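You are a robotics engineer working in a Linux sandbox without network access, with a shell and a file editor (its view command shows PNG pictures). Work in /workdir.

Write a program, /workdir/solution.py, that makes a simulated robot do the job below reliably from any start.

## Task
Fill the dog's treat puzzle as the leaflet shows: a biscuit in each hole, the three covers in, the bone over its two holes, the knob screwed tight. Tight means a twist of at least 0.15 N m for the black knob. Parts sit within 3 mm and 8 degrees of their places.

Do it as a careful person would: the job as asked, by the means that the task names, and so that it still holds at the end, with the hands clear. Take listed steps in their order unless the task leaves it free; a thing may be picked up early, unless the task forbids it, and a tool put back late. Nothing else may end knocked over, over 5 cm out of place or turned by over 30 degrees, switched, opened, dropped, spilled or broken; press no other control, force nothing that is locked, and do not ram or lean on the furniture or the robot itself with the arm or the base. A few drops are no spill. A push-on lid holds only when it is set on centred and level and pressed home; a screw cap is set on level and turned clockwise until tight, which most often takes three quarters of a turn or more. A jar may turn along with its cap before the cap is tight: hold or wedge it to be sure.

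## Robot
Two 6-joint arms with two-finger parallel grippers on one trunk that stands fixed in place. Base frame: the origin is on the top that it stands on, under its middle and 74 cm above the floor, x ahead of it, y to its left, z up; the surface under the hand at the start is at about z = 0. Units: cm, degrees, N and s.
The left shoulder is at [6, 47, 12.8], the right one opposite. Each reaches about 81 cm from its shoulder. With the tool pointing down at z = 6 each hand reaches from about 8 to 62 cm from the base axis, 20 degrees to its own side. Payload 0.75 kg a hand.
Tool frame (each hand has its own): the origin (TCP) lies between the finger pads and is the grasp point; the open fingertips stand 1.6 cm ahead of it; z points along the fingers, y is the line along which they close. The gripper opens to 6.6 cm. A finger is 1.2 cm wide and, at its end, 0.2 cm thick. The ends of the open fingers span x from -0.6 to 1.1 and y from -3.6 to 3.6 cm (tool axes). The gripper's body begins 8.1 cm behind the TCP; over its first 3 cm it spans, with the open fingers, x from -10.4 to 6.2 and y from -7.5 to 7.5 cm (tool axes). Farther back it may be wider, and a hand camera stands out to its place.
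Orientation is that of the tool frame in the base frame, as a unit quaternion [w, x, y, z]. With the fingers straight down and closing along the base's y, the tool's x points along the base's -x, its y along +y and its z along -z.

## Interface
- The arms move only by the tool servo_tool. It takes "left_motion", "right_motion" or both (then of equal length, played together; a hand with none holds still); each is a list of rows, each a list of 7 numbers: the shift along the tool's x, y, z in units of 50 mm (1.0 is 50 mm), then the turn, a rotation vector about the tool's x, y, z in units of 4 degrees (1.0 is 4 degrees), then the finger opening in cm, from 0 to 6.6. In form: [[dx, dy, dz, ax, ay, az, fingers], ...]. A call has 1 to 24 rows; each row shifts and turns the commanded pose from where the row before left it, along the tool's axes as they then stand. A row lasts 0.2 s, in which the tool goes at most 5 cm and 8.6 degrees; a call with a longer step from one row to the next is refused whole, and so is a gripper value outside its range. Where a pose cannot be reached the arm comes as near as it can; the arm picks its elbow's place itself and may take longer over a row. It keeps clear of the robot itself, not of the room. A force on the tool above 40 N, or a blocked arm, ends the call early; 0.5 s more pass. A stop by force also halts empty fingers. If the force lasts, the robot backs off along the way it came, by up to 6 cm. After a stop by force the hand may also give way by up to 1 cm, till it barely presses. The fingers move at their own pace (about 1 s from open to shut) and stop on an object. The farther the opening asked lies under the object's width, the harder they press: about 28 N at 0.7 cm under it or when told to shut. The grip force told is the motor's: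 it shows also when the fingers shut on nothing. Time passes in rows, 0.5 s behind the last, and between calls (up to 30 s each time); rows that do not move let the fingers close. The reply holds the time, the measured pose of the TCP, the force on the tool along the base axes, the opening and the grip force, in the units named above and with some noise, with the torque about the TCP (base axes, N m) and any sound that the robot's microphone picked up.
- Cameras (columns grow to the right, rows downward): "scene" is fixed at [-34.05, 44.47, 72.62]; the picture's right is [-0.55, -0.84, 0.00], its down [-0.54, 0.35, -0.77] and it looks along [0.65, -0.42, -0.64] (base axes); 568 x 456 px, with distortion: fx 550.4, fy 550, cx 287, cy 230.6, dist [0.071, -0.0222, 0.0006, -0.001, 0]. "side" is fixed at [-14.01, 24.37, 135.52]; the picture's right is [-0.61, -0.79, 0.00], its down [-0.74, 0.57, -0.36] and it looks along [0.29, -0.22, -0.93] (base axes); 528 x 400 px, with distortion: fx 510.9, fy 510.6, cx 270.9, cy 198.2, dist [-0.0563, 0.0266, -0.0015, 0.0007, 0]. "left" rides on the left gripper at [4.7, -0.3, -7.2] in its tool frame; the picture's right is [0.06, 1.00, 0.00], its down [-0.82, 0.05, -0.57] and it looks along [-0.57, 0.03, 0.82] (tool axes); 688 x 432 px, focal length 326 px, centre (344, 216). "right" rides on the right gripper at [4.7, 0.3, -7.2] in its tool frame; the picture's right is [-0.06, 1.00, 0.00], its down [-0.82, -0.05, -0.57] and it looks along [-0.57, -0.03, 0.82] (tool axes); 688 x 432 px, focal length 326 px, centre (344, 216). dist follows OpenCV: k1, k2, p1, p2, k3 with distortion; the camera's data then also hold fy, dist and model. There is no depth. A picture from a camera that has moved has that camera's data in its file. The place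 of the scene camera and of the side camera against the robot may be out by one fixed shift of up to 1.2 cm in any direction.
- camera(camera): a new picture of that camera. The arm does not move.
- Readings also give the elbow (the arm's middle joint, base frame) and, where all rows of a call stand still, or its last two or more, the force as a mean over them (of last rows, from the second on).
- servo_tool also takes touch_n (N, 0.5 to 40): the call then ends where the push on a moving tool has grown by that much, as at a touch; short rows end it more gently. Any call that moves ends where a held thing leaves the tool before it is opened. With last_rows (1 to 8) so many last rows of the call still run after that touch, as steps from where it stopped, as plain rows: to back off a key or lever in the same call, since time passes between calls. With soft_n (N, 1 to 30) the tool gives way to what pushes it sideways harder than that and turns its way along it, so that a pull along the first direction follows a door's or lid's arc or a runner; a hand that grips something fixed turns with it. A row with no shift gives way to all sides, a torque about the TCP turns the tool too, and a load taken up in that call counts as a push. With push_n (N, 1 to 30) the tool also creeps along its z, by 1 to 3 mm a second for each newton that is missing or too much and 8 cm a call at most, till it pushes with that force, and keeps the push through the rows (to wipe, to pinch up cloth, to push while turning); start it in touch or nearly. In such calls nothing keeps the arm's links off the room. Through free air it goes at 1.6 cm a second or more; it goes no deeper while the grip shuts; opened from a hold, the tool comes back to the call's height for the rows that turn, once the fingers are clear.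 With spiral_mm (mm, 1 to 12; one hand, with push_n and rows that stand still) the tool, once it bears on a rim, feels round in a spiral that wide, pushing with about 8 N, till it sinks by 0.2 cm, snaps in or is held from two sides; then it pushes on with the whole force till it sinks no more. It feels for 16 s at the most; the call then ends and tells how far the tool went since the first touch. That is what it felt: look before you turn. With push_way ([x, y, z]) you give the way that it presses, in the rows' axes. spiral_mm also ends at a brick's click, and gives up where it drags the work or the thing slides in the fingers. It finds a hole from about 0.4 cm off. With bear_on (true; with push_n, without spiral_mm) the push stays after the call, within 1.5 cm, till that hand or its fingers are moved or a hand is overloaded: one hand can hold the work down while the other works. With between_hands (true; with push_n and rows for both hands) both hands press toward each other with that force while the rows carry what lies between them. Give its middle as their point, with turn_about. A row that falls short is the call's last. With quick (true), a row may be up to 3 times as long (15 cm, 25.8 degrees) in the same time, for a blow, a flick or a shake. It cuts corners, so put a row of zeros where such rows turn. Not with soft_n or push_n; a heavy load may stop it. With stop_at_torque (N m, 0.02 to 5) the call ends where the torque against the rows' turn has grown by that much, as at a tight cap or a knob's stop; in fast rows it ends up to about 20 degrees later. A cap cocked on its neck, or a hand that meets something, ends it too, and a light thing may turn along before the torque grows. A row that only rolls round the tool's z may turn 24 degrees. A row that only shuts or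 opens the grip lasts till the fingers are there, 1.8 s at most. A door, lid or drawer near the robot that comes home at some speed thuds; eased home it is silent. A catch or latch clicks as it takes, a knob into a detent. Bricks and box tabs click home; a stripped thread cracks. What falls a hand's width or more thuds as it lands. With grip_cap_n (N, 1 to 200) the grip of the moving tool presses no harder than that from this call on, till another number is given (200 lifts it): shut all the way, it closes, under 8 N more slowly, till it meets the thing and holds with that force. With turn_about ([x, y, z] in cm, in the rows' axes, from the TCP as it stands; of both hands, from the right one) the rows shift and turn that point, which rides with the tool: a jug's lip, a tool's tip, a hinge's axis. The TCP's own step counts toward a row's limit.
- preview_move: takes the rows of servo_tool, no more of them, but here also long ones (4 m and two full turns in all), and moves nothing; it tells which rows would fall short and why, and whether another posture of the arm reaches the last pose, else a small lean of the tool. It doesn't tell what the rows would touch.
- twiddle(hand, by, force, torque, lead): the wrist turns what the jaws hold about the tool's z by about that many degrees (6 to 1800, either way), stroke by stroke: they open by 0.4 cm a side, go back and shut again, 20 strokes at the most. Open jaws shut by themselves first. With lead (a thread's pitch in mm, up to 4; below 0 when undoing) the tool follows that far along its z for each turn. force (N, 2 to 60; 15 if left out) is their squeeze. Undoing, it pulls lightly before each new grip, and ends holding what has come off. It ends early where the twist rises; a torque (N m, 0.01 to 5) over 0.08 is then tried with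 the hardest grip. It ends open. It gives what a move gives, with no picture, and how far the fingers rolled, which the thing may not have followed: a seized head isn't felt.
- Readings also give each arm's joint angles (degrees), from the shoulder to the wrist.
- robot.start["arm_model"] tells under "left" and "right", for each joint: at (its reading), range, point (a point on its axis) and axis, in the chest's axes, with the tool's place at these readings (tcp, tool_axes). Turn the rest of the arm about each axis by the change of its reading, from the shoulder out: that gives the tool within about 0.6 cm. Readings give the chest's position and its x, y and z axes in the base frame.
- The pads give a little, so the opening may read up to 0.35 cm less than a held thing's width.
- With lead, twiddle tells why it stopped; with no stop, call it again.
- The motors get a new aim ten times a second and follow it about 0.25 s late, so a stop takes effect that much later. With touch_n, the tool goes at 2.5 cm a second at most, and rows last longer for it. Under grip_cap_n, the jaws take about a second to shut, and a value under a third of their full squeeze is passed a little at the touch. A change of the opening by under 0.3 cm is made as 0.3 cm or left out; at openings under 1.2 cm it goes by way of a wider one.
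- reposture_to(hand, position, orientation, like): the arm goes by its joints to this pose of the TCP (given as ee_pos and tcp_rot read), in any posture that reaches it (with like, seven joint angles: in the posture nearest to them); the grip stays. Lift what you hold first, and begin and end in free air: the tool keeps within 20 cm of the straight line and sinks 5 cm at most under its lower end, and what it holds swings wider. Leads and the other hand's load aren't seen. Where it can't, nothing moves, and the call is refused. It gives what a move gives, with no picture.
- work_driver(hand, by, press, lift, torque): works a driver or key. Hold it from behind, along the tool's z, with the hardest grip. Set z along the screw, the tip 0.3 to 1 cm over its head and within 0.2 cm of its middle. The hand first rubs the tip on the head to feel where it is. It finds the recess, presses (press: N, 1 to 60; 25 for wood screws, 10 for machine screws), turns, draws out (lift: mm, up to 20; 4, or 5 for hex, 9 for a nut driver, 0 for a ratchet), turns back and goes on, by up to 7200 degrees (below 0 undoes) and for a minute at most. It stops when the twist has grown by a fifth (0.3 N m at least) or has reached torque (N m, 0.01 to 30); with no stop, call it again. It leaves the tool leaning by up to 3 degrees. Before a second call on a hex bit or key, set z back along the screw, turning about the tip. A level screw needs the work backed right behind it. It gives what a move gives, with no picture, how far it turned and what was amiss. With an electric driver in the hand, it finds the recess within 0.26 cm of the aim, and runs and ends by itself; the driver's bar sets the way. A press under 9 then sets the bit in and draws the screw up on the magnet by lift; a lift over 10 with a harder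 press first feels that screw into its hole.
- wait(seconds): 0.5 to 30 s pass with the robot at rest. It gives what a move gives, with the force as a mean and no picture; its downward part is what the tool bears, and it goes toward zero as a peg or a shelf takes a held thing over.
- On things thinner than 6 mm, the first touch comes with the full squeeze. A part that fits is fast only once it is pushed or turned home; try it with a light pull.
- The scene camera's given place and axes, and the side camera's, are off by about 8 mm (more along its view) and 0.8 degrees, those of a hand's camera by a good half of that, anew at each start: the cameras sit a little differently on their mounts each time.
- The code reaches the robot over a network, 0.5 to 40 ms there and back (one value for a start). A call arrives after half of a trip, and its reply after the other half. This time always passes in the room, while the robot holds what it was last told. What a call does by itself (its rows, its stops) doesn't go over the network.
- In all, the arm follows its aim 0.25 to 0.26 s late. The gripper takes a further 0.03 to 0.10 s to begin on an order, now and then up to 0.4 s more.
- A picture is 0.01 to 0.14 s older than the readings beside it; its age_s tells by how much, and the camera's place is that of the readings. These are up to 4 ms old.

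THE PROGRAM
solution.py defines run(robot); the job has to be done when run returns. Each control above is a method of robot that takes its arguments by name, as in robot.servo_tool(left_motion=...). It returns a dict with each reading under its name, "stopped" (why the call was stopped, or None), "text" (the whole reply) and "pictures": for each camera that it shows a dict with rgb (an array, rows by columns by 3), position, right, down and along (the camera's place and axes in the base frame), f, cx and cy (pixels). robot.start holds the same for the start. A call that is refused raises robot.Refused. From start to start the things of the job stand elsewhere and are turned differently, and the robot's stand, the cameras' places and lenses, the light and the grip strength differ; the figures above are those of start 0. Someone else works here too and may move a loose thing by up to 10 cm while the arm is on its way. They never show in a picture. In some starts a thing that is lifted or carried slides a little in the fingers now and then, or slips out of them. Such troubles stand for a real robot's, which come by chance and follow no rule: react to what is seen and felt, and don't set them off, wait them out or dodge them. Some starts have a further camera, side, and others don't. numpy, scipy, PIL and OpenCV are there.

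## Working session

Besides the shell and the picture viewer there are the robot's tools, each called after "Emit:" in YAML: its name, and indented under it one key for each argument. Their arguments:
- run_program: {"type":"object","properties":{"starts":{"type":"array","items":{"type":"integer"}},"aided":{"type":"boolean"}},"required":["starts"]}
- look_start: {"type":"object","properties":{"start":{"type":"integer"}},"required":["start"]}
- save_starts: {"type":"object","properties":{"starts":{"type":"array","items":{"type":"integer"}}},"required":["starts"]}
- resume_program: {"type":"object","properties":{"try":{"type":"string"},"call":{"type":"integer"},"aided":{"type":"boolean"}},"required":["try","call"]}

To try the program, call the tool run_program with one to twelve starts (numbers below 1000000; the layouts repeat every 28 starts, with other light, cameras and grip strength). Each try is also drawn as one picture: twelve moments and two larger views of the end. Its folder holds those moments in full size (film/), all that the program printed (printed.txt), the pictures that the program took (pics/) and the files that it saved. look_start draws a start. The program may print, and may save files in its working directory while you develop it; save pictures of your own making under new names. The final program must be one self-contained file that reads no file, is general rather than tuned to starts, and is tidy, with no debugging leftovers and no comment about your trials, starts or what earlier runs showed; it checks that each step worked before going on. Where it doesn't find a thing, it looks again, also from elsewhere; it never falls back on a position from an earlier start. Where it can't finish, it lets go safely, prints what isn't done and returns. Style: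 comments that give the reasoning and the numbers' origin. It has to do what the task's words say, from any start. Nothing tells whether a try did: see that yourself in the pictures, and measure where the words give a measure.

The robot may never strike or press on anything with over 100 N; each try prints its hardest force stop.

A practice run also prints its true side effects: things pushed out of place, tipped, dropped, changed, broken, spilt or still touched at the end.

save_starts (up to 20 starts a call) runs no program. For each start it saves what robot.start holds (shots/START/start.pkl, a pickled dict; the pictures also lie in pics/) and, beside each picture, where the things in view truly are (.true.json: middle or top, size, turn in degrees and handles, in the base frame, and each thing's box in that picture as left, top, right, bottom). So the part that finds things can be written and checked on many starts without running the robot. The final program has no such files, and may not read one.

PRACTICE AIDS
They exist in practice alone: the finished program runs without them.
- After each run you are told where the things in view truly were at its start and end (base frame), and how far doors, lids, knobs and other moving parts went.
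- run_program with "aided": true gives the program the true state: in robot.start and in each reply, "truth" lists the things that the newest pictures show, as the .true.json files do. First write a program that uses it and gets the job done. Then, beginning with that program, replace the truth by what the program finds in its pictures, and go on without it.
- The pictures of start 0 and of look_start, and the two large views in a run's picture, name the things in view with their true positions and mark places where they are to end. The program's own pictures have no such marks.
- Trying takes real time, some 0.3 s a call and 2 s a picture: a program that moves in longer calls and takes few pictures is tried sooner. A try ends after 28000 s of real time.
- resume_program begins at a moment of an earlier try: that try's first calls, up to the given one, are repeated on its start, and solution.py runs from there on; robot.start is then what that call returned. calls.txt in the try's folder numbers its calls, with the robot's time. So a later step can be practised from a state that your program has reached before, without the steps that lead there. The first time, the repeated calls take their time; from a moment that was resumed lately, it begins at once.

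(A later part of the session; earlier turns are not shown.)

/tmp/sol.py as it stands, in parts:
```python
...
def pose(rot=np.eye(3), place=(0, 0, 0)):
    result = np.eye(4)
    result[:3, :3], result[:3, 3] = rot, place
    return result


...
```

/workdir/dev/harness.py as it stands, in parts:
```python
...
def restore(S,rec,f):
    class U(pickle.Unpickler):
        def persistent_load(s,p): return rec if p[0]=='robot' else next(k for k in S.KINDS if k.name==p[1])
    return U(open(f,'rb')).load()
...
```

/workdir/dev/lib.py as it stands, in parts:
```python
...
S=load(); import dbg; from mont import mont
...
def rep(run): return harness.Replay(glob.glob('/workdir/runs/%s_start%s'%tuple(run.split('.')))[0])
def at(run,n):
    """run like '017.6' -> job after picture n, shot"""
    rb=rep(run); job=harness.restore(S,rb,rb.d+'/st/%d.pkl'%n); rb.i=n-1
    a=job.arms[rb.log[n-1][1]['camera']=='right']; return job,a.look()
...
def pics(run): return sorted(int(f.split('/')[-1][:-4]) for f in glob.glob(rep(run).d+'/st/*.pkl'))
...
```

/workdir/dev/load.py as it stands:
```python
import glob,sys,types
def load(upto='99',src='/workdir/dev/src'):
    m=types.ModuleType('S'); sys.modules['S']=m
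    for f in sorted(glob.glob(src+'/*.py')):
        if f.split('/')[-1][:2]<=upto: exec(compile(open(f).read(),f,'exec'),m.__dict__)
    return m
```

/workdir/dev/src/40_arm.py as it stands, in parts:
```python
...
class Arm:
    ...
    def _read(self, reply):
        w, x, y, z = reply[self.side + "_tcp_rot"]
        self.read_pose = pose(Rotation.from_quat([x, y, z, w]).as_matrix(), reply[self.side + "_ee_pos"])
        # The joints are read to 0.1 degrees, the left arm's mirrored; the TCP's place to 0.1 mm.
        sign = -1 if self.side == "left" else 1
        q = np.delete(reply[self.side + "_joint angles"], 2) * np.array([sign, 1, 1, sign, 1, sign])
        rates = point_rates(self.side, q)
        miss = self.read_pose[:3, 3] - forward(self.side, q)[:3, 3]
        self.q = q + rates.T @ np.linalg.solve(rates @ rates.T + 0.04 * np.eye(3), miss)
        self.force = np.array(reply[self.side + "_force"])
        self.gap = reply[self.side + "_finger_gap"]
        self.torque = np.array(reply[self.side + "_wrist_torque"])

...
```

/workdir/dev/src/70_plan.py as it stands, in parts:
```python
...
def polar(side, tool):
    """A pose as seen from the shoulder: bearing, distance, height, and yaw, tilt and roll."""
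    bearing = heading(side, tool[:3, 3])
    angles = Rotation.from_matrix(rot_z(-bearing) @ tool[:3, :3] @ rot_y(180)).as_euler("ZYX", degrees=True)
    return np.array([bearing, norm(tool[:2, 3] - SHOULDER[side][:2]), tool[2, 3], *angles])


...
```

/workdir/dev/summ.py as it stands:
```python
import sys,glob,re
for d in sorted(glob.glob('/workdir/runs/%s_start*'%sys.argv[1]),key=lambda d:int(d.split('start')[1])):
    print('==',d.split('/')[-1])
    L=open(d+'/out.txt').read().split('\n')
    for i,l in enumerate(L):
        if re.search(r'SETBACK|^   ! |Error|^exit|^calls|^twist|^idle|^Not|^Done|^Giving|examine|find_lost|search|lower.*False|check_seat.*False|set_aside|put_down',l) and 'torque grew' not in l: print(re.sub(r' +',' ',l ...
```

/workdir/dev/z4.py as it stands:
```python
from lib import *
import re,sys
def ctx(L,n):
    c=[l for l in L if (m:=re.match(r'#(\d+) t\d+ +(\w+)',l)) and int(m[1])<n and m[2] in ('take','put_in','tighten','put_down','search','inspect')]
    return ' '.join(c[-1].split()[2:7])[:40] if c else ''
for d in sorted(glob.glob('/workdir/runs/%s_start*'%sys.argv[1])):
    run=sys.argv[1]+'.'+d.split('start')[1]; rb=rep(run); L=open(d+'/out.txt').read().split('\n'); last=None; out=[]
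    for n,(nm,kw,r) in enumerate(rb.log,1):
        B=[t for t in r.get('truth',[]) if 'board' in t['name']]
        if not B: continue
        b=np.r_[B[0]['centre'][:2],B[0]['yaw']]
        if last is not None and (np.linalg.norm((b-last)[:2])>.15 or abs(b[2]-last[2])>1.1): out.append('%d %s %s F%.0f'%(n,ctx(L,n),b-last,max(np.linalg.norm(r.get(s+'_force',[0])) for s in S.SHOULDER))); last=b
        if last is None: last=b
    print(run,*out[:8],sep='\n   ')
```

Emit:
run_program:
  starts: [4,11,12,14,16,18,19,20,22,23,24,27]
  aided: true

```text
start 4: the program ran to its end; ended at 672 s after 448 calls; force stops 0; side effects: none; picture: runs/024_start4/film.png
truly, at the start (base frame, cm): treat puzzle board middle [30.8, -15.1, 3.2], turned -13.0 degrees; round dog biscuit middle [17.1, 39.0, 0.8], turned -95.0 degrees; round dog biscuit middle [19.7, 13.7, 0.8], turned -31.0 degrees; round dog biscuit middle [29.4, 27.7, 0.8], turned -104.0 degrees; round dog biscuit middle [39.2, 34.3, 0.8], turned 58.0 degrees; round dog biscuit middle [8.5, 18.3, 0.8], turned 133.0 degrees; round cover middle [15.9, -33.4, 1.7], turned -91.0 degrees; square cover middle [20.1, -44.9, 1.7], turned -120.0 degrees; triangle cover middle [24.9, -33.2, 1.7], turned 71.0 degrees; wooden bone middle [33.3, 13.6, 0.8], turned -42.0 degrees; black knob middle [35.2, -31.7, 1.1], turned -66.0 degrees; leaflet middle [60.7, -13.9, 13.3], turned -96.0 degrees
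truly, at the end (base frame, cm): treat puzzle board middle [30.0, -15.1, 3.2], turned -15.0 degrees; round dog biscuit middle [35.9, -11.5, 1.8], turned 69.0 degrees; round dog biscuit middle [20.1, -16.8, 1.8], turned -58.0 degrees; round dog biscuit middle [37.7, -22.2, 1.8], turned -70.0 degrees; round dog biscuit middle [26.5, -9.3, 1.8], turned 21.0 degrees; round dog biscuit middle [29.0, -19.3, 1.8], turned 94.0 degrees; round cover middle [20.2, -16.8, 4.4], turned -87.0 degrees; square cover middle [29.0, -19.1, 4.4], turned -104.0 degrees; triangle cover middle [37.2, -22.2, 4.4], turned 106.0 degrees; wooden bone middle [31.3, -10.2, 4.3], turned -15.0 degrees; black knob middle [31.3, -10.3, 6.1], turned -66.0 degrees; leaflet middle [60.7, -13.9, 13.3], turned -96.0 degrees

start 11: the program ran to its end; ended at 670 s after 420 calls; force stops 0; side effects: none; picture: runs/024_start11/film.png
truly, at the start (base frame, cm): treat puzzle board middle [28.2, -7.4, 3.2], turned -92.0 degrees; round dog biscuit middle [48.3, 1.2, 0.8], turned 29.0 degrees; round dog biscuit middle [19.1, 11.5, 0.8], turned 13.0 degrees; round dog biscuit middle [40.2, 16.8, 0.8], turned 67.0 degrees; round dog biscuit middle [16.8, 33.9, 0.8], turned 170.0 degrees; round dog biscuit middle [35.1, 16.7, 0.8], turned -129.0 degrees; round cover middle [44.9, -22.7, 1.7], turned -147.0 degrees; square cover middle [7.2, -15.8, 1.7], turned 133.0 degrees; triangle cover middle [25.7, -44.7, 1.7], turned 65.0 degrees; wooden bone middle [36.8, 29.1, 0.8], turned 10.0 degrees; black knob middle [33.3, -31.3, 1.1], turned 11.0 degrees; leaflet middle [62.3, -8.3, 13.3], turned -89.0 degrees
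truly, at the end (base frame, cm): treat puzzle board middle [28.0, -7.6, 3.2], turned -93.0 degrees; round dog biscuit middle [22.8, -16.7, 1.8], turned 36.0 degrees; round dog biscuit middle [24.4, 1.8, 1.8], turned 16.0 degrees; round dog biscuit middle [32.7, -12.6, 1.8], turned 9.0 degrees; round cover middle [24.3, 1.8, 4.4], turned -111.0 degrees; square cover middle [23.9, -7.4, 4.4], turned 87.0 degrees; triangle cover middle [22.7, -16.1, 4.4], turned 27.0 degrees; wooden bone middle [33.0, -7.8, 4.3], turned -92.0 degrees; black knob middle [33.0, -7.8, 6.1], turned 17.0 degrees; leaflet middle [62.3, -8.3, 13.3], turned -89.0 degrees

start 12: the program ran to its end; ended at 741 s after 478 calls; force stops 0; side effects: none; picture: runs/024_start12/film.png
truly, at the start (base frame, cm): treat puzzle board middle [34.9, 6.6, 3.2], turned -96.0 degrees; round dog biscuit middle [8.2, 14.2, 0.8], turned -141.0 degrees; round dog biscuit middle [13.7, 19.1, 0.8], turned -125.0 degrees; round dog biscuit middle [35.6, 29.9, 0.8], turned 30.0 degrees; round dog biscuit middle [27.0, 26.7, 0.8], turned -63.0 degrees; round dog biscuit middle [10.3, 33.3, 0.8], turned -178.0 degrees; round cover middle [6.5, -10.3, 1.7], turned -77.0 degrees; square cover middle [34.2, -31.0, 1.7], turned 89.0 degrees; triangle cover middle [16.3, -6.9, 1.7], turned -92.0 degrees; wooden bone middle [39.1, 50.8, 0.8], turned 73.0 degrees; black knob middle [45.4, -25.4, 1.1], turned 55.0 degrees; leaflet middle [59.0, 6.3, 13.3], turned -88.0 degrees
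truly, at the end (base frame, cm): treat puzzle board middle [34.9, 6.6, 3.2], turned -96.0 degrees; round dog biscuit middle [39.3, 1.3, 1.8], turned -102.0 degrees; round dog biscuit middle [40.3, 10.9, 1.8], turned -102.0 degrees; round dog biscuit middle [30.7, 7.0, 1.8], turned 1.0 degrees; round dog biscuit middle [31.5, 16.2, 1.8], turned -69.0 degrees; round dog biscuit middle [29.2, -2.1, 1.8], turned -173.0 degrees; round cover middle [31.6, 16.2, 4.4], turned -35.0 degrees; square cover middle [30.7, 7.1, 4.4], turned 84.0 degrees; triangle cover middle [29.7, -2.1, 4.4], turned -94.0 degrees; wooden bone middle [39.8, 6.2, 4.3], turned -96.0 degrees; black knob middle [39.8, 6.1, 6.1], turned 53.0 degrees; leaflet middle [59.0, 6.3, 13.3], turned -88.0 degrees

start 14: the program ran to its end; ended at 811 s after 484 calls; force stops 0; side effects: none; picture: runs/024_start14/film.png
truly, at the start (base frame, cm): treat puzzle board middle [25.3, 12.3, 3.2], turned -92.0 degrees; round dog biscuit middle [18.2, 44.9, 0.8], turned -94.0 degrees; round dog biscuit middle [16.9, 39.7, 0.8], turned 126.0 degrees; round dog biscuit middle [6.0, 19.8, 0.8], turned -153.0 degrees; round dog biscuit middle [12.6, 32.4, 0.8], turned -23.0 degrees; round dog biscuit middle [21.5, 33.0, 0.8], turned -85.0 degrees; round cover middle [10.5, 13.1, 1.7], turned 176.0 degrees; square cover middle [24.4, -24.4, 1.7], turned 12.0 degrees; triangle cover middle [29.2, -13.7, 1.7], turned -51.0 degrees; wooden bone middle [24.8, 44.4, 0.8], turned -90.0 degrees; black knob middle [5.8, -25.3, 1.1], turned -6.0 degrees; leaflet middle [56.1, 13.4, 13.3], turned -88.0 degrees
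truly, at the end (base frame, cm): treat puzzle board middle [25.3, 12.3, 3.2], turned -92.0 degrees; round dog biscuit middle [30.0, 7.3, 1.8], turned -102.0 degrees; round dog biscuit middle [30.3, 16.7, 1.8], turned -95.0 degrees; round dog biscuit middle [20.2, 3.1, 1.8], turned -133.0 degrees; round dog biscuit middle [21.5, 21.7, 1.8], turned -14.0 degrees; round dog biscuit middle [21.2, 12.4, 1.8], turned -106.0 degrees; round cover middle [21.5, 21.6, 4.4], turned -166.0 degrees; square cover middle [21.2, 12.5, 4.4], turned -2.0 degrees; triangle cover middle [20.6, 3.3, 4.4], turned -93.0 degrees; wooden bone middle [30.3, 12.0, 4.3], turned -92.0 degrees; black knob middle [30.3, 12.1, 6.1], turned -141.0 degrees; leaflet middle [56.1, 13.4, 13.3], turned -88.0 degrees

start 16: the program ran to its end; ended at 662 s after 425 calls; force stops 0; side effects: none; picture: runs/024_start16/film.png
truly, at the start (base frame, cm): treat puzzle board middle [24.3, -4.3, 3.2], turned -91.0 degrees; round dog biscuit middle [25.3, 22.3, 0.8], turned 64.0 degrees; round dog biscuit middle [45.8, 27.3, 0.8], turned -91.0 degrees; round dog biscuit middle [10.8, -1.0, 0.8], turned 132.0 degrees; round dog biscuit middle [32.8, 19.9, 0.8], turned 26.0 degrees; round dog biscuit middle [17.9, 31.4, 0.8], turned -166.0 degrees; round cover middle [30.6, -36.9, 1.7], turned -6.0 degrees; square cover middle [3.8, -32.0, 1.7], turned 174.0 degrees; triangle cover middle [2.4, -11.4, 1.7], turned 104.0 degrees; wooden bone middle [5.3, 28.0, 0.8], turned 90.0 degrees; black knob middle [39.5, 2.0, 1.1], turned -172.0 degrees; leaflet middle [56.8, -0.3, 13.3], turned -86.0 degrees
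truly, at the end (base frame, cm): treat puzzle board middle [24.3, -4.3, 3.2], turned -90.0 degrees; round dog biscuit middle [29.3, 0.5, 1.8], turned 55.0 degrees; round dog biscuit middle [29.3, -9.1, 1.8], turned -127.0 degrees; round dog biscuit middle [19.5, -13.4, 1.8], turned -178.0 degrees; round dog biscuit middle [20.1, 5.1, 1.8], turned -4.0 degrees; round dog biscuit middle [20.1, -4.2, 1.8], turned 174.0 degrees; round cover middle [20.2, 4.9, 4.4], turned 44.0 degrees; square cover middle [20.1, -4.3, 4.4], turned 180.0 degrees; triangle cover middle [19.9, -13.4, 4.4], turned -91.0 degrees; wooden bone middle [29.3, -4.3, 4.3], turned 89.0 degrees; black knob middle [29.3, -4.3, 6.1], turned 156.0 degrees

start 18: the program ran to its end; ended at 726 s after 482 calls; force stops 0; side effects: none; picture: runs/024_start18/film.png
truly, at the start (base frame, cm): treat puzzle board middle [31.5, 2.3, 3.2], turned -82.0 degrees; round dog biscuit middle [39.8, 25.6, 0.8], turned -111.0 degrees; round dog biscuit middle [19.1, 29.6, 0.8], turned 138.0 degrees; round dog biscuit middle [46.0, 39.1, 0.8], turned 36.0 degrees; round dog biscuit middle [40.7, 30.6, 0.8], turned -5.0 degrees; round dog biscuit middle [34.9, 38.3, 0.8], turned -101.0 degrees; round cover middle [25.4, -22.9, 1.7], turned 62.0 degrees; square cover middle [7.8, -26.5, 1.7], turned 122.0 degrees; triangle cover middle [12.6, -1.3, 1.7], turned 15.0 degrees; wooden bone middle [2.9, 23.2, 0.8], turned 137.0 degrees; black knob middle [29.4, -31.9, 1.1], turned 134.0 degrees; leaflet middle [61.3, 2.9, 13.3], turned -99.0 degrees
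truly, at the end (base frame, cm): treat puzzle board middle [31.5, 2.3, 3.2], turned -82.0 degrees; round dog biscuit middle [27.9, -7.4, 1.8], turned -143.0 degrees; round dog biscuit middle [37.1, -1.8, 1.8], turned 139.0 degrees; round dog biscuit middle [27.3, 1.6, 1.8], turned -5.0 degrees; round dog biscuit middle [35.7, 7.7, 1.8], turned -26.0 degrees; round dog biscuit middle [26.0, 10.8, 1.8], turned -142.0 degrees; round cover middle [26.0, 10.7, 4.4], turned 79.0 degrees; square cover middle [27.3, 1.7, 4.4], turned 98.0 degrees; triangle cover middle [27.7, -7.1, 4.4], turned 38.0 degrees; wooden bone middle [36.4, 3.0, 4.3], turned 98.0 degrees; black knob middle [36.4, 3.0, 6.1], turned 141.0 degrees

start 19: the program ran to its end; ended at 810 s after 495 calls; force stops 0; side effects: none; picture: runs/024_start19/film.png
truly, at the start (base frame, cm): treat puzzle board middle [19.4, -4.4, 3.2], turned -105.0 degrees; round dog biscuit middle [23.1, 29.6, 0.8], turned 175.0 degrees; round dog biscuit middle [37.4, 47.2, 0.8], turned 99.0 degrees; round dog biscuit middle [19.7, 22.9, 0.8], turned 36.0 degrees; round dog biscuit middle [7.8, 17.8, 0.8], turned 148.0 degrees; round dog biscuit middle [20.2, 16.0, 0.8], turned -90.0 degrees; round cover middle [24.8, -27.3, 1.7], turned -140.0 degrees; square cover middle [35.3, -28.4, 1.7], turned 109.0 degrees; triangle cover middle [20.6, -36.1, 1.7], turned -108.0 degrees; wooden bone middle [36.1, 24.5, 0.8], turned -42.0 degrees; black knob middle [43.3, -19.2, 1.1], turned 47.0 degrees; leaflet middle [63.1, 15.1, 13.3], turned -91.0 degrees
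truly, at the end (base frame, cm): treat puzzle board middle [19.4, -4.4, 3.2], turned -105.0 degrees; round dog biscuit middle [15.3, -3.3, 1.8], turned 139.0 degrees; round dog biscuit middle [22.9, -10.3, 1.8], turned 26.0 degrees; round dog biscuit middle [17.8, 5.5, 1.8], turned 22.0 degrees; round dog biscuit middle [25.5, -1.2, 1.8], turned 171.0 degrees; round dog biscuit middle [12.5, -11.9, 1.8], turned -104.0 degrees; round cover middle [17.8, 5.6, 4.4], turned -106.0 degrees; square cover middle [15.3, -3.3, 4.4], turned 165.0 degrees; triangle cover middle [12.8, -12.0, 4.4], turned -105.0 degrees; wooden bone middle [24.2, -5.8, 4.3], turned -105.0 degrees; black knob middle [24.2, -5.7, 6.1], turned 59.0 degrees; leaflet middle [63.1, 15.1, 13.3], turned -91.0 degrees

start 20: the program ran to its end; ended at 825 s after 536 calls; force stops 0; side effects: none; picture: runs/024_start20/film.png
truly, at the start (base frame, cm): treat puzzle board middle [32.2, 3.7, 3.2], turned -93.0 degrees; round dog biscuit middle [12.2, 3.6, 0.8], turned -42.0 degrees; round dog biscuit middle [38.4, 26.0, 0.8], turned -39.0 degrees; round dog biscuit middle [47.8, 23.2, 0.8], turned -75.0 degrees; round dog biscuit middle [13.0, 25.2, 0.8], turned 57.0 degrees; round dog biscuit middle [32.0, 25.1, 0.8], turned -114.0 degrees; round cover middle [45.0, -19.5, 1.7], turned -54.0 degrees; square cover middle [30.9, -34.7, 1.7], turned 76.0 degrees; triangle cover middle [21.8, -26.7, 1.7], turned -26.0 degrees; wooden bone middle [34.0, 44.8, 0.8], turned -44.0 degrees; black knob middle [15.5, -6.9, 1.1], turned 54.0 degrees; leaflet middle [64.2, 10.4, 13.3], turned -87.0 degrees
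truly, at the end (base frame, cm): treat puzzle board middle [31.9, 4.3, 3.2], turned -93.0 degrees; round dog biscuit middle [36.6, -0.8, 1.8], turned 10.0 degrees; round dog biscuit middle [27.9, 4.6, 1.8], turned -78.0 degrees; round dog biscuit middle [37.1, 9.0, 1.8], turned -132.0 degrees; round dog biscuit middle [26.7, -4.7, 1.8], turned 62.0 degrees; round dog biscuit middle [28.2, 13.7, 1.8], turned -130.0 degrees; round cover middle [28.1, 13.6, 4.4], turned -27.0 degrees; square cover middle [27.7, 4.5, 4.4], turned 87.0 degrees; triangle cover middle [26.4, -4.2, 4.4], turned 28.0 degrees; wooden bone middle [36.9, 4.0, 4.3], turned -93.0 degrees; black knob middle [36.9, 4.1, 6.1], turned 59.0 degrees; leaflet middle [64.2, 10.4, 13.3], turned -87.0 degrees

start 22: the program ran to its end; ended at 688 s after 478 calls; force stops 0; side effects: none; picture: runs/024_start22/film.png
truly, at the start (base frame, cm): treat puzzle board middle [29.0, 0.2, 3.2], turned 179.0 degrees; round dog biscuit middle [9.2, 33.4, 0.8], turned -105.0 degrees; round dog biscuit middle [47.4, 22.8, 0.8], turned -96.0 degrees; round dog biscuit middle [34.2, 19.8, 0.8], turned 74.0 degrees; round dog biscuit middle [21.7, 22.1, 0.8], turned 147.0 degrees; round dog biscuit middle [27.7, 25.5, 0.8], turned 91.0 degrees; round cover middle [39.2, -18.5, 1.7], turned 157.0 degrees; square cover middle [21.7, -19.0, 1.7], turned -53.0 degrees; triangle cover middle [20.2, -35.1, 1.7], turned 19.0 degrees; wooden bone middle [33.9, 40.8, 0.8], turned -48.0 degrees; black knob middle [12.7, -21.1, 1.1], turned -83.0 degrees; leaflet middle [62.4, 10.9, 13.3], turned -91.0 degrees
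truly, at the end (base frame, cm): treat puzzle board middle [28.8, -0.1, 3.2], turned 178.0 degrees; round dog biscuit middle [24.0, -4.9, 1.8], turned -106.0 degrees; round dog biscuit middle [33.3, -5.2, 1.8], turned -164.0 degrees; round dog biscuit middle [38.3, 3.7, 1.8], turned 62.0 degrees; round dog biscuit middle [19.9, 5.1, 1.8], turned 120.0 degrees; round dog biscuit middle [29.0, 4.1, 1.8], turned 67.0 degrees; round cover middle [38.2, 3.7, 4.4], turned 173.0 degrees; square cover middle [29.0, 4.2, 4.4], turned -93.0 degrees; triangle cover middle [19.4, 5.3, 4.4], turned 58.0 degrees; wooden bone middle [28.6, -5.1, 4.3], turned -3.0 degrees; black knob middle [28.7, -5.1, 6.1], turned -122.0 degrees; leaflet middle [62.4, 10.9, 13.3], turned -91.0 degrees

start 23: the program ran to its end; ended at 659 s after 449 calls; force stops 0; side effects: none; picture: runs/024_start23/film.png
truly, at the start (base frame, cm): treat puzzle board middle [28.6, 2.9, 3.2], turned -96.0 degrees; round dog biscuit middle [23.8, 22.4, 0.8], turned -157.0 degrees; round dog biscuit middle [29.8, 32.1, 0.8], turned -96.0 degrees; round dog biscuit middle [28.0, 42.9, 0.8], turned 6.0 degrees; round dog biscuit middle [36.5, 21.6, 0.8], turned 11.0 degrees; round dog biscuit middle [18.0, 27.0, 0.8], turned 23.0 degrees; round cover middle [44.4, -13.1, 1.7], turned 5.0 degrees; square cover middle [24.4, -23.8, 1.7], turned -36.0 degrees; triangle cover middle [34.1, -32.3, 1.7], turned 172.0 degrees; wooden bone middle [43.3, 37.5, 0.8], turned -10.0 degrees; black knob middle [9.5, 3.0, 1.1], turned -20.0 degrees; leaflet middle [62.6, 5.9, 13.3], turned -82.0 degrees
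truly, at the end (base frame, cm): treat puzzle board middle [28.6, 3.0, 3.2], turned -96.0 degrees; round dog biscuit middle [24.4, 3.5, 1.8], turned -172.0 degrees; round dog biscuit middle [33.0, -2.3, 1.8], turned -121.0 degrees; round dog biscuit middle [22.9, -5.6, 1.8], turned -54.0 degrees; round dog biscuit middle [25.5, 12.6, 1.8], turned -3.0 degrees; round dog biscuit middle [34.0, 7.3, 1.8], turned 23.0 degrees; round cover middle [25.4, 12.5, 4.4], turned 38.0 degrees; square cover middle [24.4, 3.3, 4.4], turned -6.0 degrees; triangle cover middle [23.3, -5.8, 4.4], turned -96.0 degrees; wooden bone middle [33.6, 2.4, 4.3], turned 84.0 degrees; black knob middle [33.6, 2.5, 6.1], turned -126.0 degrees

start 24: the program ran to its end; ended at 811 s after 504 calls; force stops 0; side effects: none; picture: runs/024_start24/film.png
truly, at the start (base frame, cm): treat puzzle board middle [23.1, -3.1, 3.2], turned 88.0 degrees; round dog biscuit middle [35.8, 16.8, 0.8], turned 110.0 degrees; round dog biscuit middle [4.6, 26.9, 0.8], turned 177.0 degrees; round dog biscuit middle [-1.1, 9.5, 0.8], turned -162.0 degrees; round dog biscuit middle [26.7, 26.2, 0.8], turned -49.0 degrees; round dog biscuit middle [40.9, 22.0, 0.8], turned 160.0 degrees; round cover middle [22.1, -27.8, 1.7], turned 132.0 degrees; square cover middle [28.5, -36.3, 1.7], turned 6.0 degrees; triangle cover middle [34.3, -25.0, 1.7], turned 180.0 degrees; wooden bone middle [25.7, 36.8, 0.8], turned -12.0 degrees; black knob middle [21.7, -44.0, 1.1], turned -20.0 degrees; leaflet middle [57.0, -6.7, 13.3], turned -94.0 degrees
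truly, at the end (base frame, cm): treat puzzle board middle [23.0, -3.2, 3.2], turned 89.0 degrees; round dog biscuit middle [17.9, -7.9, 1.8], turned 80.0 degrees; round dog biscuit middle [26.9, -12.6, 1.8], turned -166.0 degrees; round dog biscuit middle [18.1, 1.7, 1.8], turned 35.0 degrees; round dog biscuit middle [27.2, -3.4, 1.8], turned -72.0 degrees; round dog biscuit middle [28.0, 5.9, 1.8], turned 138.0 degrees; round cover middle [26.9, -12.5, 4.4], turned 141.0 degrees; square cover middle [27.3, -3.2, 4.4], turned 89.0 degrees; triangle cover middle [28.3, 5.4, 4.4], turned -152.0 degrees; wooden bone middle [18.0, -3.0, 4.3], turned -91.0 degrees; black knob middle [18.0, -3.0, 6.1], turned -99.0 degrees; leaflet middle [57.0, -6.7, 13.3], turned -94.0 degrees

start 27: the program ran to its end; ended at 746 s after 456 calls; force stops 0; side effects: none; picture: runs/024_start27/film.png
truly, at the start (base frame, cm): treat puzzle board middle [26.9, 3.2, 3.2], turned -29.0 degrees; round dog biscuit middle [35.1, 36.0, 0.8], turned 112.0 degrees; round dog biscuit middle [26.2, 25.5, 0.8], turned 155.0 degrees; round dog biscuit middle [41.6, 27.7, 0.8], turned -170.0 degrees; round dog biscuit middle [15.3, 29.3, 0.8], turned 161.0 degrees; round dog biscuit middle [8.0, 29.8, 0.8], turned 11.0 degrees; round cover middle [17.9, -20.8, 1.7], turned -3.0 degrees; square cover middle [27.3, -18.1, 1.7], turned 121.0 degrees; triangle cover middle [36.7, -32.6, 1.7], turned 137.0 degrees; wooden bone middle [45.2, 43.3, 0.8], turned -119.0 degrees; black knob middle [27.4, -39.8, 1.1], turned 121.0 degrees; leaflet middle [59.7, 5.2, 13.3], turned -80.0 degrees
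truly, at the end (base frame, cm): treat puzzle board middle [26.9, 3.2, 3.2], turned -29.0 degrees; round dog biscuit middle [16.8, 4.0, 1.8], turned 65.0 degrees; round dog biscuit middle [24.9, -0.4, 1.8], turned 145.0 degrees; round dog biscuit middle [33.6, 5.2, 1.8], turned -116.0 degrees; round dog biscuit middle [25.2, 9.9, 1.8], turned 166.0 degrees; round dog biscuit middle [32.6, -5.5, 1.8], turned 32.0 degrees; round cover middle [16.9, 4.1, 4.4], turned 8.0 degrees; square cover middle [24.9, -0.4, 4.4], turned 151.0 degrees; triangle cover middle [33.0, -5.8, 4.4], turned -148.0 degrees; wooden bone middle [29.4, 7.6, 4.3], turned 151.0 degrees; black knob middle [29.3, 7.6, 6.1], turned 140.0 degrees
```

```bash
cd /workdir/dev; python summ.py 024 | cut -c1-150 | awk '/^==/{n=0}{if(n++<16)print}'; ls ../runs/024_start4; cat ../runs/024_start4/printed.txt | head
```

```text
== 024_start4
#100 t158 put_down L [14.00 -1.00 0.00|10.0 0.0]
 ! call 170 servo_tool None ["left hand out of reach, approached as far as the arm can: row 2 (row 2: the arm would meet the robot's body; short by 0.
#170 SETBACK in settle: the left arm was stopped: out of reach
 ! call 176 servo_tool None ["left hand out of reach, approached as far as the arm can: row 4 (row 4: the arm would meet the robot's body; short by 0.
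#176 SETBACK in take: the left arm was stopped: out of reach
Done: all parts sit in their places and the knob is tight.
calls 448 pics 86 wall 1172 cpu 47
== 024_start11
Done: all parts sit in their places and the knob is tight.
calls 420 pics 79 wall 1210 cpu 68
== 024_start12
#235 t300 search bone [35.23 6.66 3.49]
Done: all parts sit in their places and the knob is tight.
calls 478 pics 111 wall 1229 cpu 45
== 024_start14
 ! call 116 servo_tool None ["left hand out of reach, approached as far as the arm can: row 4 (row 4: the arm would meet the robot's body; short by 0.
#116 SETBACK in settle: the left arm was stopped: out of reach
 ! call 124 servo_tool None ["left hand out of reach, approached as far as the arm can: row 3 (row 3: the arm would meet the robot's body; short by 0.
#124 SETBACK in settle: the left arm was stopped: out of reach
 ! call 132 servo_tool None ["left hand out of reach, approached as far as the arm can: row 3 (row 3: the arm would meet the robot's body; short by 0.
#132 SETBACK in settle: the left arm was stopped: out of reach
 ! call 140 servo_tool None ["left hand out of reach, approached as far as the arm can: row 3 (row 3: the arm would meet the robot's body; short by 0.
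#140 SETBACK in settle: the left arm was stopped: out of reach
 ! call 148 servo_tool None ["left hand out of reach, approached as far as the arm can: row 3 (row 3: the arm would meet the robot's body; short by 0.
#148 SETBACK in settle: the left arm was stopped: out of reach
 ! call 187 servo_tool None ["left hand out of reach, approached as far as the arm can: row 4 (row 4: the arm would meet the robot's body; short by 0.
#187 SETBACK in settle: the left arm was stopped: out of reach
 ! call 195 servo_tool None ["left hand out of reach, approached as far as the arm can: row 3 (row 3: the arm would meet the robot's body; short by 0.
#195 SETBACK in settle: the left arm was stopped: out of reach
 ! call 203 servo_tool None ["left hand out of reach, approached as far as the arm can: row 3 (row 3: the arm would meet the robot's body; short by 0.
== 024_start16
#67 check_seat _ biscuit under the round cover -> False 
#67 SETBACK in put_in: the biscuit under the round cover does not sit right
#67 t118 find_lost 
#67 t118 search biscuit [20.44 5.29 2.13]
#70 t122 examine biscuit [20.04 5.91 4.3 ] 0
#94 check_seat _ biscuit under the square cover -> False 
#94 SETBACK in put_in: the biscuit under the square cover does not sit right
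#94 t149 find_lost 
#94 t149 search biscuit [20.55 -3.94 2.25]
#97 t159 examine biscuit [20.19 -4.42 4.3 ] 0
#144 check_seat _ first biscuit under the bone -> False 
#144 SETBACK in put_in: the first biscuit under the bone does not sit right
#144 t214 find_lost 
#144 t214 search biscuit [29.65 0.73 3.26]
#146 t216 examine biscuit [29.33 1.18 4.3 ] 0
== 024_start18
#98 SETBACK in sight: the biscuit is not where it was
#218 t280 search square cover [31.06 2.44 3.54]
Done: all parts sit in their places and the knob is tight.
calls 482 pics 99 wall 1207 cpu 40
== 024_start19
#140 t195 search biscuit [19.66 -4.76 3.48]
Done: all parts sit in their places and the knob is tight.
calls 495 pics 116 wall 1307 cpu 49
== 024_start20
#155 SETBACK in sight: the biscuit is not where it was
#157 t222 search biscuit [31.67 4.08 3.54]
#219 t298 search square cover [31.75 4.15 3.54]
 ! call 503 servo_tool stopped in row 2 (left hand): the held thing left the tool; the commanded pose is now the measured one
#503 SETBACK in twist: the left arm was stopped: stopped in row 2 (left hand): the held thing left the tool; the commanded pose is now the measured on
Done: all parts sit in their places and the knob is tight.
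calls 536 pics 113 wall 1354 cpu 46
== 024_start22
#226 t280 search triangle cover [29.24 0.39 3.54]
Done: all parts sit in their places and the knob is tight.
calls 478 pics 91 wall 1260 cpu 41
== 024_start23
#281 SETBACK in line_up: the board keeps moving
#282 t357 set_aside L
#282 t357 put_down L [42.00 21.00 0.00|-60.0 0.0]
#326 SETBACK in take: there is no room to grip the knob this way
Done: all parts sit in their places and the knob is tight.
calls 449 pics 94 wall 1174 cpu 44
== 024_start24
 ! call 274 servo_tool stopped in row 4 (left hand): the held thing left the tool; the commanded pose is now the measured one
#274 SETBACK in take: the left arm was stopped: stopped in row 4 (left hand): the held thing left the tool; the commanded pose is now the measured one
#276 t363 find_lost 
#276 t363 search bone [26.35 36.96 11.06]
#278 t365 examine bone [24.67 37.31 0.8 ] 0
#322 t412 search knob [23.61 -3.2 3.48]
Done: all parts sit in their places and the knob is tight.
calls 504 pics 106 wall 1315 cpu 55
== 024_start27
#211 t281 search triangle cover [27.23 3.15 3.47]
#255 SETBACK in sight: the triangle cover is not where it was
#255 t382 search triangle cover [27.24 3.07 3.55]
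#315 t448 search knob [27.16 3.17 3.54]
Done: all parts sit in their places and the knob is tight.
calls 456 pics 103 wall 1270 cpu 43
calls.txt
ck
film
film.png
out.txt
pics
printed.txt
rec.pkl
solution.py
src
st
```

```bash
cd /workdir/dev
grep -n "SETBACK\|plan_fetch\|  ! call\|Done\|Giving" ../runs/024_start14/out.txt | sed 's/left hand out of reach, approached as far as the arm can//' | cut -c1-200 | sed -n 3,40p; grep "seat_miss\|check_seat" ../runs/024_start16/out.txt | cut -c1-150 | head -14; python z4.py 024
```

```text
74:#87   plan_fetch biscuit under the triangle cover -> (biscuit[5.76 19.91 -0.12|-0.0 0.0] move(2.3 left tilt 0 turn 110)[19.96 3.24 1.02|-92.0 0.0] True) cpu 0.4
95:#110   plan_fetch first biscuit under the bone -> (biscuit[18.10 44.42 -0.02|0.0 0.0] move(2.8 left tilt -8 turn 50)[30.30 16.88 1.08|-92.0 0.1] True) cpu 0.2
99:   ! call 116 servo_tool None [": row 4 (row 4: the arm would meet the robot's body; short by 0.5 cm and 0.0 degrees)"]
100:#116 SETBACK in settle: the left arm was stopped: out of reach
102:#118   plan_fetch first biscuit under the bone -> (biscuit[16.48 39.66 -0.02|0.0 0.0] move(2.9 left tilt -8 turn 90)[30.30 16.88 1.08|-92.0 0.1] True) cpu 0.4
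106:   ! call 124 servo_tool None [": row 3 (row 3: the arm would meet the robot's body; short by 0.4 cm and 0.0 degrees)"]
107:#124 SETBACK in settle: the left arm was stopped: out of reach
109:#126   plan_fetch first biscuit under the bone -> (biscuit[16.50 39.64 -0.14|0.0 0.0] move(8.6 left tilt -8 turn 60)[30.30 16.88 1.08|-92.0 0.1] True) cpu 0.5
113:   ! call 132 servo_tool None [": row 3 (row 3: the arm would meet the robot's body; short by 0.4 cm and 0.0 degrees)"]
114:#132 SETBACK in settle: the left arm was stopped: out of reach
116:#134   plan_fetch first biscuit under the bone -> (biscuit[17.82 44.90 -0.00|0.0 0.0] move(9.2 left tilt -16 turn 30)[30.30 16.88 1.08|-92.0 0.1] True) cpu 0.6
120:   ! call 140 servo_tool None [": row 3 (row 3: the arm would meet the robot's body; short by 0.5 cm and 0.0 degrees)"]
121:#140 SETBACK in settle: the left arm was stopped: out of reach
123:#142   plan_fetch first biscuit under the bone -> (biscuit[16.47 39.65 -0.15|0.0 0.0] move(11.9 left tilt -24 turn 120)[30.30 16.88 1.08|-92.0 0.1] True) cpu 13.0
127:   ! call 148 servo_tool None [": row 3 (row 3: the arm would meet the robot's body; short by 0.6 cm and 0.0 degrees)"]
128:#148 SETBACK in settle: the left arm was stopped: out of reach
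130:#150   plan_fetch first biscuit under the bone -> (biscuit[16.49 39.70 -0.13|0.0 0.0] move(13.2 left tilt 32 turn 230)[30.30 16.88 1.08|-92.0 0.1] True) cpu 19.0
151:#182   plan_fetch second biscuit under the bone -> (biscuit[17.55 45.00 0.04|0.0 0.0] move(5.0 left tilt -8 turn 40)[29.93 7.29 1.03|-92.1 0.1] True) cpu 0.2
155:   ! call 187 servo_tool None [": row 4 (row 4: the arm would meet the robot's body; short by 0.4 cm and 0.0 degrees)"]
156:#187 SETBACK in settle: the left arm was stopped: out of reach
158:#189   plan_fetch second biscuit under the bone -> (biscuit[17.81 44.91 -0.10|0.0 0.0] move(9.2 left tilt -16 turn 20)[29.93 7.29 1.03|-92.1 0.1] True) cpu 0.2
162:   ! call 195 servo_tool None [": row 3 (row 3: the arm would meet the robot's body; short by 0.5 cm and 0.0 degrees)"]
163:#195 SETBACK in settle: the left arm was stopped: out of reach
165:#197   plan_fetch second biscuit under the bone -> (biscuit[17.77 44.89 -0.04|0.0 0.0] move(11.1 left tilt -16 turn 60)[29.93 7.29 1.03|-92.1 0.1] True) cpu 9.9
169:   ! call 203 servo_tool None [": row 3 (row 3: the arm would meet the robot's body; short by 0.6 cm and 0.0 degrees)"]
170:#203 SETBACK in settle: the left arm was stopped: out of reach
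172:#205   plan_fetch second biscuit under the bone -> (biscuit[17.81 44.90 -0.04|0.0 0.0] move(15.2 left tilt -24 turn 0)[29.93 7.29 1.03|-92.1 0.1] True) cpu 18.8
175:#208 SETBACK in take: there is no room to grip the biscuit this way
177:#208   plan_fetch second biscuit under the bone -> (biscuit[17.73 44.84 0.05|0.0 0.0] move(22.5 left tilt -32 turn 80)[29.93 7.29 1.03|-92.1 0.1] True) cpu 27.8
198:#230   plan_fetch round cover -> (round cover[10.25 13.09 0.02|0.0 0.0] move(0.0 left tilt 0 turn 110)[21.17 21.64 2.73|-92.0 0.2] True) cpu 0.1
219:#255   plan_fetch square cover -> (square cover[24.15 -24.51 -0.06|12.2 0.0] move(2.6 right tilt 16 turn 90)[20.86 12.43 2.68|-92.1 0.1] True) cpu 0.1
240:#286   plan_fetch triangle cover -> (triangle cover[28.67 -13.85 -0.03|-50.8 0.0] move(0.2 right tilt 0 turn 0)[20.05 3.25 2.68|-91.9 0.1] True) cpu 0.1
261:#310   plan_fetch bone -> (bone[24.27 44.35 -0.03|-90.2 0.0] move(1.9 left tilt 0 turn 0)[30.13 12.07 3.53|-92.3 0.2] True) cpu 0.0
290:#355   plan_fetch knob -> (knob[5.70 -25.52 -0.09|-0.0 0.0] move(6.6 right tilt 24 turn 160)[30.10 12.03 5.17|-92.0 0.1] True) cpu 0.2
292:#356 SETBACK in take: the right arm has no clear way
294:#356   plan_fetch knob -> (knob[5.70 -25.52 -0.09|-0.0 0.0] move(6.6 right tilt 24 turn 340)[30.10 12.03 5.17|-92.0 0.1] True) cpu 0.2
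343:   ! call 461 servo_tool stopped in row 5 (left hand): the torque grew by the amount asked; the commanded pose is now the measured one ['stopped in row 5 (left hand): the torque grew by the amount
360:Done: all parts sit in their places and the knob is tight.
#67     seat_miss _ biscuit under the round cover -> fit[0.00 0.00 0.00|0.0 0.0] s0.00 n0 
#67    check_seat _ biscuit under the round cover -> False 
#72      seat_miss _ biscuit under the round cover -> fit[0.00 0.00 0.00|0.0 0.0] s0.00 n0 
#94     seat_miss _ biscuit under the square cover -> fit[0.00 0.00 0.00|0.0 0.0] s0.00 n0 
#94    check_seat _ biscuit under the square cover -> False 
#99      seat_miss _ biscuit under the square cover -> fit[0.09 -0.12 0.78|-0.0 5.4] s0.72 n46 
#122     seat_miss _ biscuit under the triangle cover -> fit[-0.02 0.04 0.09|-0.0 2.8] s0.70 n45 
#122    check_seat _ biscuit under the triangle cover -> True 
#144     seat_miss _ first biscuit under the bone -> fit[0.00 0.00 0.00|0.0 0.0] s0.00 n0 
#144    check_seat _ first biscuit under the bone -> False 
#148      seat_miss _ first biscuit under the bone -> fit[-0.07 -0.08 -0.16|-0.0 2.8] s0.84 n54 
#176     seat_miss _ second biscuit under the bone -> fit[0.01 0.01 -0.07|-0.0 2.8] s0.70 n45 
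#176    check_seat _ second biscuit under the bone -> True 
#206     seat_miss _ round cover -> fit[0.02 -0.01 0.36|-0.0 2.5] s0.85 n95 
024.11
   387 tighten [-0.1 -0.2 -1. ] F11
024.12
024.14
024.16
024.18
024.19
024.20
   92 put_in L biscuit under the [-0.3  0.3 -1. ] F4
   503 tighten [0.  0.3 1. ] F1
024.22
   382 tighten [-0.1 -0.2 -1. ] F1
024.23
024.24
024.27
024.4
   63 put_in R biscuit under the [-0.7 -0.2 -1. ] F5
   162 put_in L first biscuit under [-0.1  0.4  0. ] F4
   322 put_in L bone _ [ 0.1 -0.2 -1. ] F15
```

```bash
cd /workdir/dev; awk '/^#26[0-9]|^#27[0-9]|^#28[0-2]/' ../runs/024_start23/out.txt | cut -c1-190; echo; awk '/^#32[0-9]/' ../runs/024_start23/out.txt | cut -c1-190; echo; awk '/^#49[0-9]|^#5[0-9][0-9]|call 50/' ../runs/024_start20/out.txt | cut -c1-170
```

```text
#260    sight L bone[43.64 37.37 -0.10|-9.9 0.0] 0.80 -> None 
#261    settle [43.67 37.32  1.24] 0.15 0.30 [0.3  0.   1.39] -> True 1 calls miss [ 0.02  0.07 -0.04]
#262    settle [43.67 37.32  0.74] 0.08 0.10 [0.3  0.   1.39] -> True 1 calls miss [ 0.06  0.04 -0.02]
#263    fingers 0 200 -> None gap 3.50
#265 t332 put_in L bone _
#265 t332  line_up L bone _
#267     measure_hold _ -> True hold [0.21 0.   2.29] axis [ -0.2   -0.05 -57.3 ] at [33.97 2.27 8.56|-95.9 1.1] [([33.9, 2.4, 9.5], -96.0, 1)]
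#267     track_board _ -> False [28.77 2.73 3.48|-96.5 0.1]
#267 t336   see_board L
#269      track_board _ -> True [28.70 2.84 3.52|-96.5 0.0]
#271     measure_hold _ -> True hold [0.24 0.01 2.27] axis [ -0.32  -0.07 -57.3 ] at [33.99 2.38 8.47|-96.2 0.5] [([33.9, 2.5, 9.3], -96.0, 0)]
#271     track_board _ -> False [28.70 2.84 3.52|-96.5 0.0]
#271 t341   see_board L
#273      track_board _ -> True [28.70 2.86 3.53|-96.5 0.1]
#275     measure_hold _ -> True hold [0.2  0.   2.31] axis [ -0.12  -0.18 -57.3 ] at [33.72 2.18 8.41|-96.0 0.4] [([33.7, 2.3, 9.3], -96.0, 0)]
#275     track_board _ -> False [28.70 2.86 3.53|-96.5 0.1]
#275 t347   see_board L
#277      track_board _ -> True [28.72 2.85 3.53|-96.4 0.1]
#279     measure_hold _ -> True hold [0.23 0.   2.29] axis [ -0.15  -0.07 -57.3 ] at [34.07 2.41 8.52|-96.0 0.2] [([34.0, 2.6, 9.4], -96.0, 0)]
#279     track_board _ -> False [28.72 2.85 3.53|-96.4 0.1]
#279 t352   see_board L
#281      track_board _ -> True [28.69 2.86 3.53|-96.5 0.0]
#281 SETBACK in line_up: the board keeps moving
#282 t357 set_aside L
#282 t357  put_down L [42.00 21.00 0.00|-60.0 0.0]

#320     lower L [33.66  2.15  3.49] -> True 7 calls miss [-0.05 -0.09 -0.11] F [-0.1  0.1  3.3]
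#320    insert L bone _ -> True 
#321    fingers 4.60 -> None gap 4.60
#324     track_board _ -> True [28.74 2.72 3.46|-96.3 0.3]
#324     seat_miss _ bone -> fit[0.03 0.01 0.03|-0.0 0.6] s0.88 n91 
#324    check_seat _ bone -> True 
#324   plan_fetch knob -> (knob[10.55 2.42 -0.03|-0.0 0.0] move(0.4 left tilt 0 turn 50)[33.72 2.17 5.04|-96.3 0.3] True) cpu 0.1
#324 t402 take L knob[10.55 2.42 -0.03|-0.0 0.0] [0.30 -0.05 2.54|0.0 180.0]
#326    sight L knob[10.55 2.42 -0.03|-0.0 0.0] 2.00 -> None 
#326 SETBACK in take: there is no room to grip the knob this way
#326   plan_fetch knob -> (knob[9.54 3.08 0.08|-0.0 0.0] move(1.4 left tilt 0 turn 10)[33.72 2.17 5.04|-96.3 0.3] True) cpu 0.2
#326 t407 take L knob[9.54 3.08 0.08|-0.0 0.0] [0.26 0.15 2.54|0.0 180.0]
#328    sight L knob[9.54 3.08 0.08|-0.0 0.0] 2.00 -> None 

#490    fingers 4.80 -> None gap 4.81
#493     settle [36.71  3.65  6.34] 0.10 0.15 [0.3  0.   1.39] -> True 0 calls miss [-0.06 -0.02 -0.05]
#493    wind_back L [36.63 3.92 5.22|0.0 0.0] 105.41 0 -> [36.63 3.94 5.19|0.0 0.0] 
#496    twist L [36.63 3.94 5.19|0.0 0.0] 3 -> 0.06 
#497    fingers 0 200 -> None gap 3.02
   ! call 503 servo_tool stopped in row 2 (left hand): the held thing left the tool; the commanded pose is now the measured one ['stopped in row 2 (left hand): the held t
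#503 SETBACK in twist: the left arm was stopped: stopped in row 2 (left hand): the held thing left the tool; the commanded pose is now the measured one
#504   fingers 1.00 -> None gap 1.00
#506 t787 tighten 
#513     settle [36.73  3.91  6.33] 0.10 0.15 [0.3  0.   1.39] -> True 1 calls miss [0.03 0.04 0.09]
#513    wind_back L [36.63 4.17 5.21|0.0 0.0] 105.41 0 -> [36.65 4.20 5.18|0.0 0.0] 
#514    fingers 0 200 -> None gap 3.09
#516    fingers 4.80 -> None gap 4.78
#520     settle [36.71  3.92  6.34] 0.10 0.15 [0.3  0.   1.39] -> True 1 calls miss [ 0.01 -0.09  0.09]
#520    wind_back L [36.65 4.20 5.18|0.0 0.0] 105.41 0 -> [36.63 4.21 5.19|0.0 0.0] 
#523    twist L [36.63 4.21 5.19|0.0 0.0] 3 -> 0.06 
#524    fingers 0 200 -> None gap 3.10
#528    twist L [36.63 4.21 5.19|0.0 0.0] 10 0.36 -> 0.38 
#529    fingers 4.80 -> None gap 4.77
#531 t812 inspect 
#533    track_board _ -> True [31.56 4.38 3.51|-92.4 0.1]
#533    seat_miss _ round cover -> fit[-0.00 0.00 0.00|0.0 0.0] s0.00 n0 
#533    seat_miss _ square cover -> fit[-0.06 0.10 0.58|-0.8 1.3] s0.74 n84 
#533    seat_miss _ triangle cover -> fit[-0.14 -0.16 0.01|0.4 2.2] s0.95 n18 
#533    seat_miss _ bone -> fit[0.02 0.09 -0.14|-0.2 1.6] s0.83 n146 
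#535    track_board _ -> True [31.53 4.35 3.51|-92.3 0.2]
#535    seat_miss _ round cover -> fit[0.22 0.08 0.45|-0.0 2.6] s0.82 n83 
```

```bash
cd /workdir/dev; cat > k1.py <<'EOF'
from lib import *
from scipy.spatial.transform import Rotation
def rp(o,side):
    w,x,y,z=o[side+'_tcp_rot']; return S.pose(Rotation.from_quat([x,y,z,w]).as_matrix(),o[side+'_ee_pos'])
for run,ns in (('024.14',(116,124,132,140,148,157,158,187,195,203,214,215)),('024.4',(170,176))):
    rb=rep(run); job=harness.restore(S,rb,rb.d+'/st/%d.pkl'%pics(run)[-1]); a=job.arms[0]
    for n in ns:
        nm,kw,o=rb.log[n-1]; a._read(o); p=S.polar('left',a.read_pose); t=S.polar('left',a.tool)
        print(run,n,nm,'read',p,'true',t[1:], 'F',a.force,'body' in o['text'], a.gap)
    print(a.offsets)
EOF
OMP_NUM_THREADS=1 python k1.py; cat exp.py | head -40
```

```text
024.14 116 servo_tool read [-9.6  13.19  3.28  2.45  7.55  1.37] true [12.83  3.44  0.74  9.09  0.02] F [ 0.5 -0.7  3.2] True 3.87
024.14 124 servo_tool read [-35.    14.12   3.49 -12.65   6.6    1.6 ] true [ 13.73   3.63 -14.62   7.88   0.07] F [-0.3 -3.5  2.9] True 3.87
024.14 132 servo_tool read [-33.36  14.16   3.55  16.49   6.54   1.12] true [13.82  3.71 14.72  8.18  0.02] F [0.9 1.8 3.7] True 3.87
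024.14 140 servo_tool read [-7.42 13.55  3.69 21.07 14.73  1.66] true [13.26  3.91 19.31 16.41 -0.01] F [0.3 1.2 3.6] True 4.02
024.14 148 servo_tool read [-38.51  14.45   3.33 -38.7   23.     2.95] true [ 14.01   3.54 -41.49  24.13   0.08] F [ 0.7 -1.2  3.7] True 3.93
024.14 157 servo_tool read [ -33.54   13.38    2.74 -153.82  -29.67   -2.68] true [  13.2     3.08 -155.97  -31.32    0.16] F [ 1.8 -0.1  2.6] False 3.9
024.14 158 servo_tool read [ -33.47   13.2     2.07 -154.3   -29.56   -2.46] true [  13.02    2.39 -156.35  -31.07    0.28] F [ 1.2 -1.3  3.1] False 3.9
024.14 187 servo_tool read [-8.96 13.23  3.24  1.93  7.56  1.49] true [12.86  3.41  0.06  9.07  0.07] F [0.8 2.  3.1] True 4.17
024.14 195 servo_tool read [-7.   13.53  3.62 19.72 14.62  1.64] true [13.23  3.84 17.92 16.23 -0.03] F [1.  1.6 3. ] True 4.17
024.14 203 servo_tool read [-11.16  13.74   3.69 -16.36  14.94   2.03] true [ 13.34   3.88 -18.55  16.2   -0.09] F [ 0.  -1.2  2.8] True 3.93
024.14 214 servo_tool read [-9.17 13.    1.84  2.67 30.27  3.24] true [12.71  2.14  0.36 31.87  0.15] F [1.5 1.  2.4] False 3.9
024.14 215 servo_tool read [-9.07 13.26  1.9   2.62 30.74  3.34] true [12.97  2.2   0.19 32.37  0.22] F [-5.5  0.5 -0.1] False 3.9
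[ 0.58  0.12 -0.31 -1.15  1.59  3.84]
024.4 170 servo_tool read [-36.93  13.7    2.87   0.03   3.19  -4.93] true [14.91  2.92 -7.07  0.85 -0.47] F [ 1.4 -0.7  3.9] True 3.9
024.4 176 servo_tool read [-35.48  15.13   5.62  38.04  13.05  -2.82] true [16.1   5.45 31.3   8.58  0.17] F [1.4 0.7 2.6] True 4.21
[-2.48  0.41 -0.66  5.14 -2.75 -2.16]
import sys,pickle,time,numpy as np
from load import load
def run(robot):
    sys.stdout=open('out.txt','w',buffering=1)
    S=load(); arm=S.Arm(robot,'left'); other=S.Arm(robot,'right'); sh=S.SHOULDER['left']*(1,1,0)
    other.follow(S.steps_between(other.tool,S.hand_pose((38,-44,18),0)),2)
    arm.follow(S.steps_between(arm.tool,S.hand_pose((26,18,16),-55)),2)
    R=[]; t=time.time()
    def rows(tools):
        last=arm.aim; out=[]
        for T in tools: out.append([*map(float,S.step_between(last,T)/(5,5,5,4,4,4)),4.0]); last=T
        return out
    for phi in (0,45,90):
      for z in (2.4,6,11):
        for tilt in (-24,0,24):
          for yaw in range(-150,151,30):
            rs=[26]+list(range(24,3,-1))
            tools=[S.hand_pose(S.rot_z(phi)@(27,0,z+3),-80+yaw/2,tilt/2)]+[S.hand_pose(S.rot_z(phi)@(r,0,z),-80+yaw,tilt) for r in rs]
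            try: o=robot.preview_move(left_motion=rows(tools))
            except robot.Refused as e: print('refused',e); continue
            R.append((phi,z,tilt,yaw,[None]+rs,o['text']))
    pickle.dump(R,open('prev.pkl','wb')); print(len(R),time.time()-t)
```

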